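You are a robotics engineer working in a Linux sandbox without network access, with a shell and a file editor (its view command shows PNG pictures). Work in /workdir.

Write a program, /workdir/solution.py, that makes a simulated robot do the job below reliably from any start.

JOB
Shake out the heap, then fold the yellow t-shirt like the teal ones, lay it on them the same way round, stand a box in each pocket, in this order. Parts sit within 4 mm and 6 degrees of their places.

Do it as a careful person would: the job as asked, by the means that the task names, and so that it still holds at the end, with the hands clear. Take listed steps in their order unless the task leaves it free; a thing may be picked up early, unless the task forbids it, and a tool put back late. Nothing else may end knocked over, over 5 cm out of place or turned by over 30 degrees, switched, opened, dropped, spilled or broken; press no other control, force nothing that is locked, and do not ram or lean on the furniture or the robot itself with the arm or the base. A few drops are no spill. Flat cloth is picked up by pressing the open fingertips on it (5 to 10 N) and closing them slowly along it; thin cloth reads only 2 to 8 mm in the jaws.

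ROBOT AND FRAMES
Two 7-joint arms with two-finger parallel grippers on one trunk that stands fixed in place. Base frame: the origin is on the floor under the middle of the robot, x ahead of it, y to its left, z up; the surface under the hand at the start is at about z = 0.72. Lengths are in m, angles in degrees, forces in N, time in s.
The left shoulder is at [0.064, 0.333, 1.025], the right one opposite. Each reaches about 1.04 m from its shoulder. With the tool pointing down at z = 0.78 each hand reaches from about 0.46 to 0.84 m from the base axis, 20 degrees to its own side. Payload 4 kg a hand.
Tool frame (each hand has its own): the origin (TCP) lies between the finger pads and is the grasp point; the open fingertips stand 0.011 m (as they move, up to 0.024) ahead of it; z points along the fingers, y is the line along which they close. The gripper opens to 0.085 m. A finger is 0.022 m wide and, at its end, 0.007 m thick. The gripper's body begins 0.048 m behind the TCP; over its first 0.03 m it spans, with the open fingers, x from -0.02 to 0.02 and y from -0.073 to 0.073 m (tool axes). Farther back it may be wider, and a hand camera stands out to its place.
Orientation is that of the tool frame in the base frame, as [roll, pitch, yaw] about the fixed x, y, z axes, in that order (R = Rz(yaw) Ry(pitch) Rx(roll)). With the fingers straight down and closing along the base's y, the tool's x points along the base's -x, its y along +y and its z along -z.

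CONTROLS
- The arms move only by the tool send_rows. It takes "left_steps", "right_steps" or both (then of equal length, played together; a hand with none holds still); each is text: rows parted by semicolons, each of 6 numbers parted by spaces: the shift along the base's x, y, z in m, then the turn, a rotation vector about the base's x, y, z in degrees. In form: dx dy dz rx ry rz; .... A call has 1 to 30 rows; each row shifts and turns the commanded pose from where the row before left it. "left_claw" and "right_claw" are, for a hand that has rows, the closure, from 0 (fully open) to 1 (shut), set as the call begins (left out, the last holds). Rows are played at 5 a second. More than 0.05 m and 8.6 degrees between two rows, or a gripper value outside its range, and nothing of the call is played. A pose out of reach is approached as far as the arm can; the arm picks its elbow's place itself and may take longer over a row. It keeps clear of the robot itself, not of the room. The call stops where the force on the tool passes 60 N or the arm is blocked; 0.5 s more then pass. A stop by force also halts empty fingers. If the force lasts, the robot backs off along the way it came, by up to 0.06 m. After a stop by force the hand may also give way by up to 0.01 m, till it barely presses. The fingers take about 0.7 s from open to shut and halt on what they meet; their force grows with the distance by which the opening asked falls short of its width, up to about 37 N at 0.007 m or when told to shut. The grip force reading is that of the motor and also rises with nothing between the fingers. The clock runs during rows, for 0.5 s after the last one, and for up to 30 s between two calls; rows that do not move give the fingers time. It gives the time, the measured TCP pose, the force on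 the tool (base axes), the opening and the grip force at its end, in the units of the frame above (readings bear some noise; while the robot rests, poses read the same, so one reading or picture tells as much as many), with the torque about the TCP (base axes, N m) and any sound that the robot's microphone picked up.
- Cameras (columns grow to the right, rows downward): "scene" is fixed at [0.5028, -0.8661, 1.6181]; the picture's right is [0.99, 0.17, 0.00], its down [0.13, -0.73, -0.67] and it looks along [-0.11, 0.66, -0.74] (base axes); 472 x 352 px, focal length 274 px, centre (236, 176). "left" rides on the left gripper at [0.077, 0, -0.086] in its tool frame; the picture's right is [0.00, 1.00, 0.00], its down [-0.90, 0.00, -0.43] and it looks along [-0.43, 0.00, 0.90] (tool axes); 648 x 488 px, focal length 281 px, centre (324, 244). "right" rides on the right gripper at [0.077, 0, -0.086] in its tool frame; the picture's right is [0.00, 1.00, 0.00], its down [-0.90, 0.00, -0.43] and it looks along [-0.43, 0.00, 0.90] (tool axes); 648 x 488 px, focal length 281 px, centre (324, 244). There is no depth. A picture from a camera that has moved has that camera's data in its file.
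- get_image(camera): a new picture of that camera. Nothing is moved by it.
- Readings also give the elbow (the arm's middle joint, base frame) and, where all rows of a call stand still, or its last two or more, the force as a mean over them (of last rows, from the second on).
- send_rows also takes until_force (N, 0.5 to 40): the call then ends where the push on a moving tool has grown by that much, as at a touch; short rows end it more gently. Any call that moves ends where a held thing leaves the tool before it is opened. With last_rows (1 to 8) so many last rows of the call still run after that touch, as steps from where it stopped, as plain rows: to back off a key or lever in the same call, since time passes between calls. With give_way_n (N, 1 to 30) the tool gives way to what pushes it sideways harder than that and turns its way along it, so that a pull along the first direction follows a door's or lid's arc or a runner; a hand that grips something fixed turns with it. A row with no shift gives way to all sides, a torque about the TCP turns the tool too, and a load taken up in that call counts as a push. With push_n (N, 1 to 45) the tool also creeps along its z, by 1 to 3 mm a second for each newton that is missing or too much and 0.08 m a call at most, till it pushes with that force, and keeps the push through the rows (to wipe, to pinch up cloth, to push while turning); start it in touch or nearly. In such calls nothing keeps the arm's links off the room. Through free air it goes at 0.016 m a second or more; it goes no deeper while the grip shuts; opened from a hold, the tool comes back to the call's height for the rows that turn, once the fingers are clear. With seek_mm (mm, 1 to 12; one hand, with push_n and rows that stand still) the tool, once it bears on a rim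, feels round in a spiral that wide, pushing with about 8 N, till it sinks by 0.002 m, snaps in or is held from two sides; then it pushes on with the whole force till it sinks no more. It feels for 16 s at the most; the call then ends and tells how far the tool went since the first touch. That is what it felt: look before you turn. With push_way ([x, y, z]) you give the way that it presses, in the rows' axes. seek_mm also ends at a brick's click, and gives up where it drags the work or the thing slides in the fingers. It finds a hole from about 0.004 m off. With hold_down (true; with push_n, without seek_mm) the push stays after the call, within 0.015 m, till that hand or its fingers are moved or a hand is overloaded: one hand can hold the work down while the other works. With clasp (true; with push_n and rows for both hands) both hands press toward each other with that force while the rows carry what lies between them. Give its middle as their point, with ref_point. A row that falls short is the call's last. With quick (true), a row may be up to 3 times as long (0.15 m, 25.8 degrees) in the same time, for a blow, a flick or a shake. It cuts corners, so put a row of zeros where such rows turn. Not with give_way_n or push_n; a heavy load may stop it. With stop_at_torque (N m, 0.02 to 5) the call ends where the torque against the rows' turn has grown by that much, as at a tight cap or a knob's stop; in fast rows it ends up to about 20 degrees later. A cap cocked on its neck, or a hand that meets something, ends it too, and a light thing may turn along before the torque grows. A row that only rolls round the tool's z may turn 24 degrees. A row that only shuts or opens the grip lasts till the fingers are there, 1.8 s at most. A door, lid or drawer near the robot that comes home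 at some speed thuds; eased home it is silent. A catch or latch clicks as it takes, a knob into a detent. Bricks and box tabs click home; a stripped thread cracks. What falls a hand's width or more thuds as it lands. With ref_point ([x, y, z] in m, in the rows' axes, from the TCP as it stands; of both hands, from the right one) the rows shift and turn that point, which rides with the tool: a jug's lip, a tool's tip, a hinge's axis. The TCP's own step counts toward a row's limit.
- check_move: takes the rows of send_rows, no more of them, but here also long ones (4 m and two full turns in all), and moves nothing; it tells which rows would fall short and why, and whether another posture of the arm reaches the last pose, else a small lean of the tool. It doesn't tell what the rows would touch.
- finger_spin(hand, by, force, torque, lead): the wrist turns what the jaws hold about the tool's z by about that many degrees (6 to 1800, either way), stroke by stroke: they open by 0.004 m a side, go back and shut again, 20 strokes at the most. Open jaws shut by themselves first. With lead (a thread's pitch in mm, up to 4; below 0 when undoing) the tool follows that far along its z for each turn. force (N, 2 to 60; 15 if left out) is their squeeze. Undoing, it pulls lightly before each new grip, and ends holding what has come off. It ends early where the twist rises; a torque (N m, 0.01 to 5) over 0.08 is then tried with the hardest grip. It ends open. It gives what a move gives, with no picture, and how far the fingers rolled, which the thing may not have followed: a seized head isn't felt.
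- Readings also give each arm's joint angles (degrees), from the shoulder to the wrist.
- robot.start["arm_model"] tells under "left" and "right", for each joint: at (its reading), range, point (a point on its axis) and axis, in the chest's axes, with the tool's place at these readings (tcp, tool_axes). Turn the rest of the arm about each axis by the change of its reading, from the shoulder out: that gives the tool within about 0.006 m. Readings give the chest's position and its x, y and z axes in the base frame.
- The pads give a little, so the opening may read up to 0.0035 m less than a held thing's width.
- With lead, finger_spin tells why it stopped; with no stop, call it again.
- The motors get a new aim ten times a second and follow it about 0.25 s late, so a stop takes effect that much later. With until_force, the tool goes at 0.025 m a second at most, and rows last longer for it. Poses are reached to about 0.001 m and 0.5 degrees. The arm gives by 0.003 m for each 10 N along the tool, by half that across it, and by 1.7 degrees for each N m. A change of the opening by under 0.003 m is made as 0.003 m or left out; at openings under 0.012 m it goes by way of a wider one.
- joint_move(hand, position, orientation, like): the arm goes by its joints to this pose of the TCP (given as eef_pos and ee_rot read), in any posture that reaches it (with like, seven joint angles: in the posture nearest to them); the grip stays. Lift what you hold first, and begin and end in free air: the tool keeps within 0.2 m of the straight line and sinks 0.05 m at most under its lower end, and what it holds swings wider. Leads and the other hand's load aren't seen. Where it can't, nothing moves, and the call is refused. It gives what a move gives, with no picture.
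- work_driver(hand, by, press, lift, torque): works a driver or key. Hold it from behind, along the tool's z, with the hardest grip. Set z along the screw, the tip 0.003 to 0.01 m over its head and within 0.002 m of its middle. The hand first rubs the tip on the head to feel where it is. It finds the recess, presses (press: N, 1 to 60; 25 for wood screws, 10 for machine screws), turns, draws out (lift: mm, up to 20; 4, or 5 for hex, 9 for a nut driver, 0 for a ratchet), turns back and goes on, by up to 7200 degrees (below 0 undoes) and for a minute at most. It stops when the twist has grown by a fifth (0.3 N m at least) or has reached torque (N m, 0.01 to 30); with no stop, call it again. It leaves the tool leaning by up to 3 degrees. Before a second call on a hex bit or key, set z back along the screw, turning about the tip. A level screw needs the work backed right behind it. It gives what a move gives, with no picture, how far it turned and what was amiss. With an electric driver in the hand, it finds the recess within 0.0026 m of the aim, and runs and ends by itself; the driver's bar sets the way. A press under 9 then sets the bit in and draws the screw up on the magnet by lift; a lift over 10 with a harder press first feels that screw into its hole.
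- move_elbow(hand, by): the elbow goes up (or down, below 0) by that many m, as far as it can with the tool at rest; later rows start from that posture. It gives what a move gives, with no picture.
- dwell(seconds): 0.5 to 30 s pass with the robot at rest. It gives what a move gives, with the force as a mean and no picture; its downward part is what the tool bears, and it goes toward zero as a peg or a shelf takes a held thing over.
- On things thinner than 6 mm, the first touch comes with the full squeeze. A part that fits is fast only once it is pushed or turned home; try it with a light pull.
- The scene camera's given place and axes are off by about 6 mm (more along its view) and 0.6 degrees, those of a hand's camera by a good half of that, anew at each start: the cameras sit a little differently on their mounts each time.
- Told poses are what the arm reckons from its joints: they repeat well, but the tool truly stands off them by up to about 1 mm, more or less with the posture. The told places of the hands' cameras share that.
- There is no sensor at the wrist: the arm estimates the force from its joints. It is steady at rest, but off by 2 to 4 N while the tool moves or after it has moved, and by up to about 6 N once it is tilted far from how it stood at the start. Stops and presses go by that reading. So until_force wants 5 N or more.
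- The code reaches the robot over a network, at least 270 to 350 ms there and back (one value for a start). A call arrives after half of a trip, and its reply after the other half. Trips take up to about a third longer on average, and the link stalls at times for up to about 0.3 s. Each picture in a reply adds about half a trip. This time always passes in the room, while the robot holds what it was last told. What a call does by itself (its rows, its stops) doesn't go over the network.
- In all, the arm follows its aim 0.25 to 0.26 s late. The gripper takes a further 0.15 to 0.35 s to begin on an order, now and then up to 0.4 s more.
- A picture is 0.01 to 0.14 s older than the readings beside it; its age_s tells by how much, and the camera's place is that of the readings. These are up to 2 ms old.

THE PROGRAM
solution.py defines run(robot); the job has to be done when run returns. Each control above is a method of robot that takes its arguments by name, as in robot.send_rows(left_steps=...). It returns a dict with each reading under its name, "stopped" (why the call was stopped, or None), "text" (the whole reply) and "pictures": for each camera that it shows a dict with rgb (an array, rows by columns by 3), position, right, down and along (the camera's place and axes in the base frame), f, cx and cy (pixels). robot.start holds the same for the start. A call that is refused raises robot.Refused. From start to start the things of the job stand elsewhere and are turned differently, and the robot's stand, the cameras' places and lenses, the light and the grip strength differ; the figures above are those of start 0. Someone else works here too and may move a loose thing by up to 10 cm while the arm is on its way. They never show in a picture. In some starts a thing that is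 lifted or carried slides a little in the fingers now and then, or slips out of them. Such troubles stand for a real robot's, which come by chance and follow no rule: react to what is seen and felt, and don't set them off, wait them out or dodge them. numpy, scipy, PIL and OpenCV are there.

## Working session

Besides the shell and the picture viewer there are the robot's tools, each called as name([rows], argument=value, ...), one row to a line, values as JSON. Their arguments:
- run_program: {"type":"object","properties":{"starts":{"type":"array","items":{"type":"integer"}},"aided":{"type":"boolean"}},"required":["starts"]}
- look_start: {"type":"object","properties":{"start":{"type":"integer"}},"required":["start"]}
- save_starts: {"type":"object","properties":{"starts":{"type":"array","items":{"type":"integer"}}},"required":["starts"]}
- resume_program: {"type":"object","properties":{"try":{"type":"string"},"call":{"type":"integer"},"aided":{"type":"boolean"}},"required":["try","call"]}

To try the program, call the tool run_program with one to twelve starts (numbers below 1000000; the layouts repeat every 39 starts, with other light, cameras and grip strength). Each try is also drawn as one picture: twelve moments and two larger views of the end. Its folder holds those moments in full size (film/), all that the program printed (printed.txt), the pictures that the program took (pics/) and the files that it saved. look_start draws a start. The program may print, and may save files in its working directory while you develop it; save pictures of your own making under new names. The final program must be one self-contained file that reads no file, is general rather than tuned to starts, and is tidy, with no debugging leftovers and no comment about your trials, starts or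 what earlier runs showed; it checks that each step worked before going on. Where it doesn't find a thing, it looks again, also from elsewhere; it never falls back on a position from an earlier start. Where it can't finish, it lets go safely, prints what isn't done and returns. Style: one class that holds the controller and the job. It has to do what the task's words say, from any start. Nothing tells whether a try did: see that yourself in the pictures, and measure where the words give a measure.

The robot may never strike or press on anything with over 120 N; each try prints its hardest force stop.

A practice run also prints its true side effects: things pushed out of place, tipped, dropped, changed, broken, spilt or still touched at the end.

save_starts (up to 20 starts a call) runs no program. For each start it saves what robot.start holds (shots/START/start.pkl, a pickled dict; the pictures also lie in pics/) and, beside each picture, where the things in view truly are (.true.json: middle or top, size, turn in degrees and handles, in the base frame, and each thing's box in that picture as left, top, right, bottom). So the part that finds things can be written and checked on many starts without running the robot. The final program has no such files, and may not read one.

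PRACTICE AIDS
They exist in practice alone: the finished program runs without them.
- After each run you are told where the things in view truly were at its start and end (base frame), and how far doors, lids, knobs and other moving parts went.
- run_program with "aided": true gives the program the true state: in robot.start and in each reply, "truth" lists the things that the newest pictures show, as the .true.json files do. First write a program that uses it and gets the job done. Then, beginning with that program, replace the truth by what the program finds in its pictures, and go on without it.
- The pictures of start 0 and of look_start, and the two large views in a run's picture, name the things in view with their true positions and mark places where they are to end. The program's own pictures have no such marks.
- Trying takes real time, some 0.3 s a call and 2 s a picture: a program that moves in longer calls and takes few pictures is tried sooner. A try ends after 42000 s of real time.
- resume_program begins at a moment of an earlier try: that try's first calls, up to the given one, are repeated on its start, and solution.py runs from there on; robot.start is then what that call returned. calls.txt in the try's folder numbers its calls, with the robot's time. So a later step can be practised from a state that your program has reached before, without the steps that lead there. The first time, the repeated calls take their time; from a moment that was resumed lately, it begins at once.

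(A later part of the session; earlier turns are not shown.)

```bash
cd /workdir/dev; cat src/d_boxes.py; cat src/x3.py src/x4.py
```

```text
    # ------------------------------------------------------------------ looking at pockets and boxes

    def calibrate(self, hand, block, spread, views):
        """Finds how a camera sits on its hand, from differently turned pictures of the block, whose
        place is known to within spread. Returns the block's place, or None if the pictures do not fit."""
        middle = block[:3] + self.upright(block[3]) @ BLOCK_MIDDLE
        pictures = [self.look(middle, np.array(offset), yaw, hand) for *offset, yaw in views]
        change, share = self.fit_edges(
            pictures, "brightness", lambda c, p: self.rim_edges(self.remounted(p, c[4:]), block + c[:4]),
            np.r_[spread, spread, spread / 5, 200 * spread, MOUNT_SPREAD], (14, 10, 6, 4, 2, 2))
        self.note(f"calib {hand} {(block + change[:4]).round(4)} {change[4:].round(4).tolist()} {share:.2f}")
        if share < 0.6:
            return None
        self.mount[hand] += change[4:]
        return block + change[:4]

    def calibrate_cameras(self):
        """Finds the block of pockets, which lies before the pile, and sets both hand cameras right by it."""
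        near = self.at(self.pile - 0.19 * self.collar, POCKET_RIM)
        for height in (0.32, 0.38, 0.44, 0.35):
            block = self.find_block(self.look(near, height * Z), near, self.azimuth(self.collar) - 90)
            if block is not None:
                block = self.calibrate("right", block, 0.005, RIGHT_VIEWS)
            if block is not None:
                break
        else:
            raise self.Failed("the pockets are not to be seen")
        self.block = self.first_block = block
        self.make_way()
        for _ in range(2):
            if self.calibrate("left", block, 0.0005, LEFT_VIEWS) is not None:
                break
        self.stand({"left": self.parked("left")})

    def see_pockets(self):
        """Checks the block's place. Returns the pictures, and which pockets hold a box as they should."""
        for _ in range(3):
            pictures = [self.look(self.pockets(self.block).mean(0), np.array([0.02, y, 0.27])) for y in (0.07, -0.07)]
            block, share = self.refit_block(pictures, self.block, 0.002, (5, 3, 2))
            self.note(f"pockets {(block - self.block).round(4)} {share:.2f}")
            if share > 0.5:
                self.block, self.collar = block, self.way(block[3] + 90)
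                self.pile = self.at(block[:3] + 0.22 * self.collar, PILE_TOP)
                return pictures, np.array([self.sits(pictures, k) for k in range(len(POCKETS))])
            block = self.find_block(self.look(self.block[:3], 0.4 * Z), self.block, self.block[3])
            if block is not None:
                self.block = self.refit_block(pictures, block, 0.005, (8, 5, 3))[0]
        raise self.Failed("the pockets are not to be seen")

    def seat(self, block, pocket, turn=0):
        """The pose of a box that stands in a pocket."""
        return SimpleNamespace(centre=self.pockets(block)[pocket] + BOX[2] / 2 * Z, axes=self.upright(block[3] + turn),
                               pocket=pocket, turn=turn, cost=3 * pocket)

    def sits(self, pictures, pocket):
        """Whether a box stands upright on the pocket's floor."""
        seat = self.seat(self.block, pocket)
        if not self.orange(pictures, seat.centre + np.outer([0, 0.01, 0.02], Z)).any():
            return False
        box = self.refit_box(pictures, seat, [0.002] * 3 + [0.5] * 3)
        off, turn = self.mismatch(box, seat)
        self.note(f"sits {pocket} [{off * 1e3:.1f}] {turn:.1f} {box.share:.2f}")
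        return box.share > 0.75 and off < 0.007 and turn < 8

    @staticmethod
    def mismatch(box, other):
        """How far the tops of two boxes are apart, and by how much one is turned against the other."""
        apart = box.centre - other.centre + (box.axes - other.axes)[:, 2] * BOX[2] / 2
        return np.linalg.norm(apart), np.degrees(Rotation.from_matrix(other.axes.T @ box.axes).magnitude())

    def ground(self, seated):
        """Points 2 mm apart on the table, the tray, the pile and the boxes that are in their pockets."""
        points = self.pile - [0.35, 0.55, 0] + 0.002 * np.stack([*np.mgrid[:360, :520], np.zeros((360, 520))], -1)
        axes, heights = self.upright(self.block[3]), np.full(points.shape[:2], TABLE)
        things = [(self.at(self.block, 0) + 0.163 * axes[:, 1], (0.25, 0.39), POCKET_RIM), (self.pile, (0.21, 0.25), PILE_TOP + 0.04)]
        things += [(floor, BOX[:2], SEATED_TOP) for floor in self.pockets(self.block)[seated]]
        for middle, size, top in things:
            heights[(abs((points - middle) @ axes[:, :2]) < np.array(size) / 2).all(-1)] = top
        points[..., 2] = heights
        return points

    def loose(self, pictures, ground):
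        """Where on the ground loose boxes are, and a point under each."""
        raised = ndimage.maximum_filter(ground[..., 2] == SEATED_TOP, 11)
        covered = self.orange(pictures, ground + 0.02 * Z) & ~raised
        depth, feet = ndimage.gaussian_filter(0.002 * ndimage.distance_transform_edt(covered), 2), []
        while depth.max() > 0.008:
            feet.append(ground.reshape(-1, 3)[depth.argmax()])
            depth[np.linalg.norm((ground - feet[-1])[..., :2], axis=-1) < 0.036] = 0
        return covered, feet

    def survey_boxes(self, pictures, ground):
        """Looks for loose boxes to the tray's right, and failing that on it and to its left."""
        for y in (-0.24, 0, 0.26):
            pictures = pictures + [self.look(self.at(self.pile + [x, y, 0], TABLE), np.array([0, side, 0.46]))
                                   for x, side in ((-0.14, -0.07), (0.06, -0.07), (0.06, 0.1), (-0.14, 0.1))]
            covered, feet = self.loose(pictures, ground)
            if feet:
                return covered, sorted(feet, key=lambda foot: (-foot[2], foot[0]))
        raise self.Failed("no box is to be seen for the empty pockets")

    def see_box(self, foot, ground):
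        """The box near a point, or None, and the ground that its neighbours cover."""
        pictures = [self.look(foot + 0.03 * Z, np.array([x, y, 0.24])) for x, y in ((-0.06, 0.08), (0.04, 0.02), (-0.03, -0.09))]
        covered, feet = self.loose(pictures, ground)
        feet = [f for f in feet if np.linalg.norm((f - foot)[:2]) < 0.035]
        return (self.find_box(pictures, feet[0]) if feet else None), covered

    # ------------------------------------------------------------------ handling boxes

    def tool_for(self, box, grasp):
        """The TCP and the tool's axes that go with a box's pose, for a grasp in the box's frame."""
        return box.centre + (box.axes @ grasp.tcp[..., None])[..., 0], box.axes @ grasp.axes

    def grasps(self):
        """All grasps near an end of a box, across its width or its depth."""
        angles = np.array([(yaw, 0, lean) for yaw in (0, 90, 180, 270) for lean in range(-174, 181, 6)], float)
        axes = self.frame(angles)
        end = np.where(abs(angles[:, 2:]) > 90, -Z, Z)
        return SimpleNamespace(tcp=end * (BOX[2] / 2 - 0.017) - 0.012 * axes[..., 2], axes=axes,
                               width=abs(axes[..., 1]) @ BOX, lean=np.minimum(abs(angles[:, 2]), 180 - abs(angles[:, 2])))

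    def hand_points(self, openings):
        """Points on the fingers, the camera and the wrist, in the tool's axes, for each opening."""
        finger = np.array([(x, s * y, z) for x in (-0.011, 0, 0.011) for s in (1, -1)
                           for y, z in ((0.002, 0.02), (0.007, 0.02), (0.008, 0), (0.012, -0.017), (0.026, -0.03))])
        body = [(x, y, -0.048) for x in (-0.02, 0.02) for y in np.linspace(-0.073, 0.073, 7)]
        body += [(0.04 - 0.05 * z) * self.way(a) + z * Z for a in range(0, 360, 45) for z in np.arange(-0.36, -0.07, 0.04)]
        body += [CAMERA + [x, y, z] for x in (-0.02, 0.02) for y in (-0.03, 0, 0.03) for z in (-0.02, 0.02)]
        return np.hstack([finger + np.sign(finger * Y) * openings[:, None, None] / 2, np.tile(body, (len(openings), 1, 1))])

    def hindrance(self, box, grasps, play, heights):
        """For each grasp of a box, a cost that is zero where the arm reaches it and the hand, its jaws
        open by that much play, touches nothing."""
        tcp, axes = self.tool_for(box, grasps)
        points = tcp[:, None] + self.hand_points(grasps.width + play) @ axes.transpose(0, 2, 1)
        depth = np.maximum(heights(points) + 0.001 - points[..., 2], 0).max(1)
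        aloft = np.c_[tcp[:, :2], np.full(len(tcp), CLEAR_HEIGHT)]
        return 1000 * depth + self.strain("right", tcp, axes) + self.strain("right", aloft, axes)

    def goals(self, seated, heights):
        """Where a box may be put: into a pocket, or else on clear table, standing or lying, to be taken anew."""
        goals = [self.seat(self.block, k, turn) for k, floor in enumerate(self.pockets(self.block)) for turn in (0, 180)
                 if not seated[k] and heights(floor) <= POCKET_RIM]
        around = np.array([r * self.way(a) for r in (0.02, 0.05, 0.07) for a in range(0, 360, 20)])
        spots = [self.at(self.pile + [x, y, 0], TABLE) for y in (-0.33, -0.39) for x in np.arange(-0.16, 0.11, 0.05)]
        spots = [spot for spot in spots if heights(spot + around).max() == TABLE]
        for spot in sorted(spots, key=lambda spot: abs(np.linalg.norm((spot - SHOULDER["right"])[:2]) - 0.47))[:3]:
            goals += [SimpleNamespace(centre=spot + abs(axes[2]) @ BOX / 2 * Z, axes=axes, pocket=None,
                                      cost=100 + 100 * (axes[2, 2] < 0.5))
                      for axes in self.resting(range(0, 360, 30))]
        return goals

    @staticmethod
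    def height_map(box, covered, ground):
        """A function that gives the height of whatever lies under some points, this box aside."""
        own = (abs((ground + 0.02 * Z - box.centre) @ box.axes) < BOX / 2 + 0.006).all(-1)
        others = ndimage.binary_opening(covered & ~own, iterations=3)
        tops = ndimage.maximum_filter(ground[..., 2] + 0.072 * others, 3)

        def heights(points):
            cells = np.clip(np.round((points - ground[0, 0])[..., :2] / 0.002).astype(int), 0, np.array(tops.shape) - 1)
            return tops[cells[..., 0], cells[..., 1]]

        return heights

    def plan_box(self, box, heights, seated):
        """The best (cost, grasp, goal) for a box."""
        grasps, options = self.grasps(), []
        taking = (30 * self.hindrance(box, grasps, 0.008, heights) + 0.4 * grasps.lean
                  + self.chance.uniform(0, 2, len(grasps.lean))
                  + np.minimum(5 * self.hindrance(box, grasps, 0.02, heights), 30))
        goals = self.goals(seated, heights)
        putting = [30 * self.hindrance(goal, grasps, 0.008, heights) for goal in goals]
        for goal, there in zip(goals, putting):
            better = [costs for other, costs in zip(goals, putting) if other.cost < goal.cost - 50]
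            costs = taking + there + goal.cost + ((there + np.min(better, axis=0)).min() if better else 0)
            for k in np.argsort(costs)[:3]:
                grasp = SimpleNamespace(tcp=grasps.tcp[k], axes=grasps.axes[k], width=grasps.width[k])
                ends = [self.unwound("right", self.aloft(self.as_pose(*self.tool_for(b, grasp)))) for b in (box, goal)]
                path = np.linspace(*ends, 7)
                cost = (costs[k] + 3 * self.strain("right", path[:, :3], self.frame(path[:, 3:])).max()
                        + 0.04 * sum(abs(end[3] - 180) for end in ends))
                options.append((cost, grasp, goal))
        return min(options, key=lambda option: option[0], default=(np.inf, None, None))

    @staticmethod
    def aloft(pose):
        return np.r_[pose[:2], CLEAR_HEIGHT, pose[3:]]

    def see_held(self, picture, grasp):
        """Corrects the grasp by how the box shows between the fingers, and returns the box."""
        pose = self.pose("right")
        axes = self.frame(pose[3:]) @ grasp.axes.T
        closing = abs(grasp.axes[:, 1])
        spread = np.r_[0.005 - 0.004 * closing, 1 + 6 * closing]
        prior = SimpleNamespace(centre=pose[:3] - axes @ grasp.tcp, axes=axes)
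        box = self.refit_box([picture], prior, spread, (36, 18, 8, 4, 3), rows=410)
        self.held(prior, box, grasp)
        if box.share < 0.4:
            raise self.Failed("the box is not held as it should be")
        grasp.tcp, grasp.axes = (pose[:3] - box.centre) @ box.axes, box.axes.T @ self.frame(pose[3:])
        return box

    def feel_down(self, pose, force=7):
        """Goes down to a pose, or till something is touched. Returns by how much it stays above it."""
        for _ in range(2):
            self.move({"right": [pose]}, step=0.005, until_force=force)
            if self.pose("right")[2] - pose[2] < 0.004 or self.now["right_wrist_force"][2] > force - 3:
                break
        return self.pose("right")[2] - pose[2]

    def take_box(self, box, grasp):
        """Looks at the box once more from just above it, grips it lightly and lifts it."""
        up = box.axes[:, np.argmax(abs(box.axes[2]))]
        back = np.r_[0.05 * up * np.sign(up[2]), 0, 0, 0]
        pose = self.as_pose(*self.tool_for(box, grasp))
        self.stand({"right": self.aloft(pose + back)})
        self.go({"right": [pose + back]}, {"right": grasp.width + 0.016}, rest=1)
        seen = self.refit_box([self.picture("right")], box, [0.002] * 3 + [1] * 3, (14, 8, 4, 3), rows=410)
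        self.note(f"hover {((seen.centre - box.centre) * 1e3).round(1)} {seen.share:.2f}")
        if seen.share < 0.45 or np.linalg.norm(seen.centre - box.centre) > 0.007:
            raise self.Failed("the box is no longer where it was")
        pose[:2] += (seen.centre - box.centre)[:2]
        self.go({"right": [pose + back / 1.6]})
        if self.feel_down(pose) > 0.005:
            raise self.Failed("something is in the fingers' way")
        self.jaws({"right": grasp.width - SQUEEZE})
        self.jaws({"right": grasp.width - SQUEEZE}, rows=2)
        self.gripping = True
        self.go({"right": [pose + back / 2]}, step=0.015, rest=1)
        self.see_held(self.picture("right"), grasp)

    def route(self, goal, grasp, heights):
        """Poses that carry the held box to above its goal: clear of all things but no higher,
        and in a curve away from the table's edge."""
        ends = self.pose("right"), self.raised(self.as_pose(*self.tool_for(goal, grasp)), HOVER)
        poses = np.linspace(*(self.unwound("right", end) for end in ends), 13)
        poses[:, 0] += np.sin(np.linspace(0, np.pi, 13)) * max(self.pile[0] - 0.17 - poses[6, 0], 0)
        box = ((np.mgrid[:3, :3, :3].reshape(3, -1).T - 1) * BOX / 2 - grasp.tcp) @ grasp.axes
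        held = np.vstack([box, self.hand_points(np.array([grasp.width]))[0]])
        points = poses[:, None, :3] + held @ self.frame(poses[:, 3:]).transpose(0, 2, 1)
        under = np.max([heights(points + 0.012 * self.way(a)) for a in range(0, 360, 60)], axis=0)
        poses[:, 2] = ndimage.maximum_filter1d(poses[:, 2] + (under + 0.016 - points[..., 2]).max(1), 3)
        return poses

    def corner_first(self, seat, grasp):
        """Poses that dip one corner of the tilted box into the pocket, slide it into the pocket's corner,
        and there set the box upright. The tray is light, so the corner is chosen to nudge it back, if at all."""
        options = []
        for corner in np.array([(1, 1, 0), (1, -1, 0), (-1, 1, 0), (-1, -1, 0)]):
            nook = seat.centre + seat.axes @ (corner * POCKET / 2) + (POCKET_DEPTH - BOX[2] / 2) * Z
            poses = []
            for inset, height, tilted in ((5, 6, 1), (5, -5, 1), (5, -5.5, 1), (1.4, -6, 1), (1.4, -6, 1),
                                          (0.9, -6, 0.6), (0.5, -6, 0.3), (0.5, -6, 0), (1, -10, 0)):
                axes = seat.axes @ Rotation.from_rotvec(tilted * np.cross(Z, corner) * [11, 8, 0], degrees=True).as_matrix()
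                centre = nook + (height * Z - inset * seat.axes @ corner) / 1000 - axes @ ((corner - Z) * BOX / 2)
                poses.append(self.as_pose(*self.tool_for(SimpleNamespace(centre=centre, axes=axes), grasp)))
            strain = self.strain("right", poses[1][:3], self.frame(poses[1][3:]))
            drift = (self.block - self.first_block)[:3] @ seat.axes @ corner
            options.append((strain + 1000 * drift - 0.5 * corner @ grasp.axes[:, 0], poses))
        return min(options, key=lambda option: option[0])[1]

    def put_box(self, goal, grasp):
        """Lines the held box up with its goal by sight, lowers it, sees that it is there, and lets go."""
        def over(height):
            return self.raised(self.as_pose(*self.tool_for(goal, grasp)), height)

        for _ in range(5):
            aim = over(HOVER)
            self.go({"right": [self.at_least(self.pose("right"), aim[2]), aim]}, step=0.02, rest=1)
            picture = self.picture("right")
            self.see_held(picture, grasp)
            if goal.pocket is None:
                if self.feel_down(over(-0.002)) < 0.009:
                    return self.free_box(grasp)
                continue
            block, share = self.refit_block([picture], self.block, 0.001, (8, 4, 3))
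            self.note(f"rim {((block - self.block) * 1e3).round(1)} {share:.2f}")
            if share < 0.3:
                raise self.Failed("the pockets are no longer where they were")
            goal = self.seat(block, goal.pocket, goal.turn)
            if np.linalg.norm(self.wrap(over(HOVER) - aim) / [1, 1, 1, 1000, 1000, 1000]) > 0.008:
                continue
            self.go({"right": self.corner_first(goal, grasp)}, step=0.004)
            above = self.feel_down(over(0), force=12)
            box = self.refit_box([self.picture("right")], goal, [0.004] * 3 + [1] * 3, (18, 8, 4, 3), rows=410)
            off, turn = self.mismatch(box, goal)
            self.held(goal, box, grasp)
            self.note(f"above {above:.4f} off {off:.4f} turn {turn:.0f} {box.share:.2f}")
            if above < 0.008 and off < 0.009 and turn < 12 and box.share > 0.3:
                return self.free_box(grasp)
        raise self.Failed("the box would not go down into its place")

    @staticmethod
    def at_least(pose, z):
        return np.r_[pose[:2], max(pose[2], z), pose[3:]]

    def free_box(self, grasp):
        self.jaws({"right": grasp.width + 0.01})
        self.gripping = False
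        self.go({"right": [self.aloft(self.pose("right"))]}, step=0.025)

    def move_box(self, grasp, goal, box, heights):
        """Takes a box to its goal. If that fails with the box in hand, puts it back where it was."""
        try:
            self.take_box(box, grasp)
            self.go({"right": self.route(goal, grasp, heights)}, step=0.035)
            self.put_box(goal, grasp)
        except self.Failed as trouble:
            print(trouble)
            self.move({"right": [self.aloft(self.pose("right"))]}, step=0.025)
            if self.gripping and self.now["right_grip_force"] > 2:
                pose = self.as_pose(*self.tool_for(box, grasp))
                self.move({"right": [self.aloft(pose), self.raised(pose, 0.04)]}, step=0.03)
                self.feel_down(pose)
                self.free_box(grasp)
            self.gripping = False

    def is_seated(self, box):
        return any(off < 0.007 and turn < 8 for off, turn in (self.mismatch(box, self.seat(self.block, k, turn))
                                                               for k in range(len(POCKETS)) for turn in (0, 180)))

    def fill_pockets(self):
        """Stands one box after another in the pockets, looking anew each time."""
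        for _ in range(20):
            pictures, seated = self.see_pockets()
            if seated.all():
                return
            ground = self.ground(seated)
            covered, feet = self.survey_boxes(pictures, ground)
            options = [(np.inf,)]
            for foot in feet:
                box, near = self.see_box(foot, ground)
                if box and not self.is_seated(box):
                    heights = self.height_map(box, covered | near, ground)
                    options.append((*self.plan_box(box, heights, seated), box, heights))
                    self.report(box, *options[-1][:3])
                    if options[-1][0] < 100:
                        break
            cost, *plan = min(options, key=lambda option: option[0])
            if cost < 600:
                self.move_box(*plan)
        raise self.Failed("not every pocket holds a box")

    # ------------------------------------------------------------------ the job

    def work(self):
        """Does the steps in their order, and makes sure that the shirt still lies as it should at the end."""
        left_to_do = "the shirt and the boxes"
        try:
            self.survey()
            self.calibrate_cameras()
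            for _ in range(2):
                self.fold_and_lay()
                left_to_do = "the boxes"
                self.fill_pockets()
                if self.lies_on_pile(0.028):
                    print("done")
                    return
                left_to_do = "the shirt"
            raise self.Failed("it did not stay on the pile")
        except (self.Failed, self.robot.Refused) as trouble:
            print(f"not done: {left_to_do} ({trouble})")
            if self.pile is not None:
                self.let_go()
                self.stand({h: self.parked(h) for h in HANDS})
def run(robot):
    j=Dev(Spy(robot))
    try: j.survey(); j.fill_pockets()
    except j.Failed as e: print('FAILED',e)
    j.note('end')
def run(robot):
    j=Dev(Spy(robot))
    j.v=dict(turns=11,rounds=2,half=(.035,.014,.018,.022,.03,.008,.125),lay=(.04,.005,.018,.02,.008,35,.013))
    j.work(); j.note('end')
```

```bash
cd /workdir/dev; ./mk.sh a_core.py b_cloth.py c_see.py d_boxes.py z_dev.py x7.py && echo ok
```

```text
ok
```

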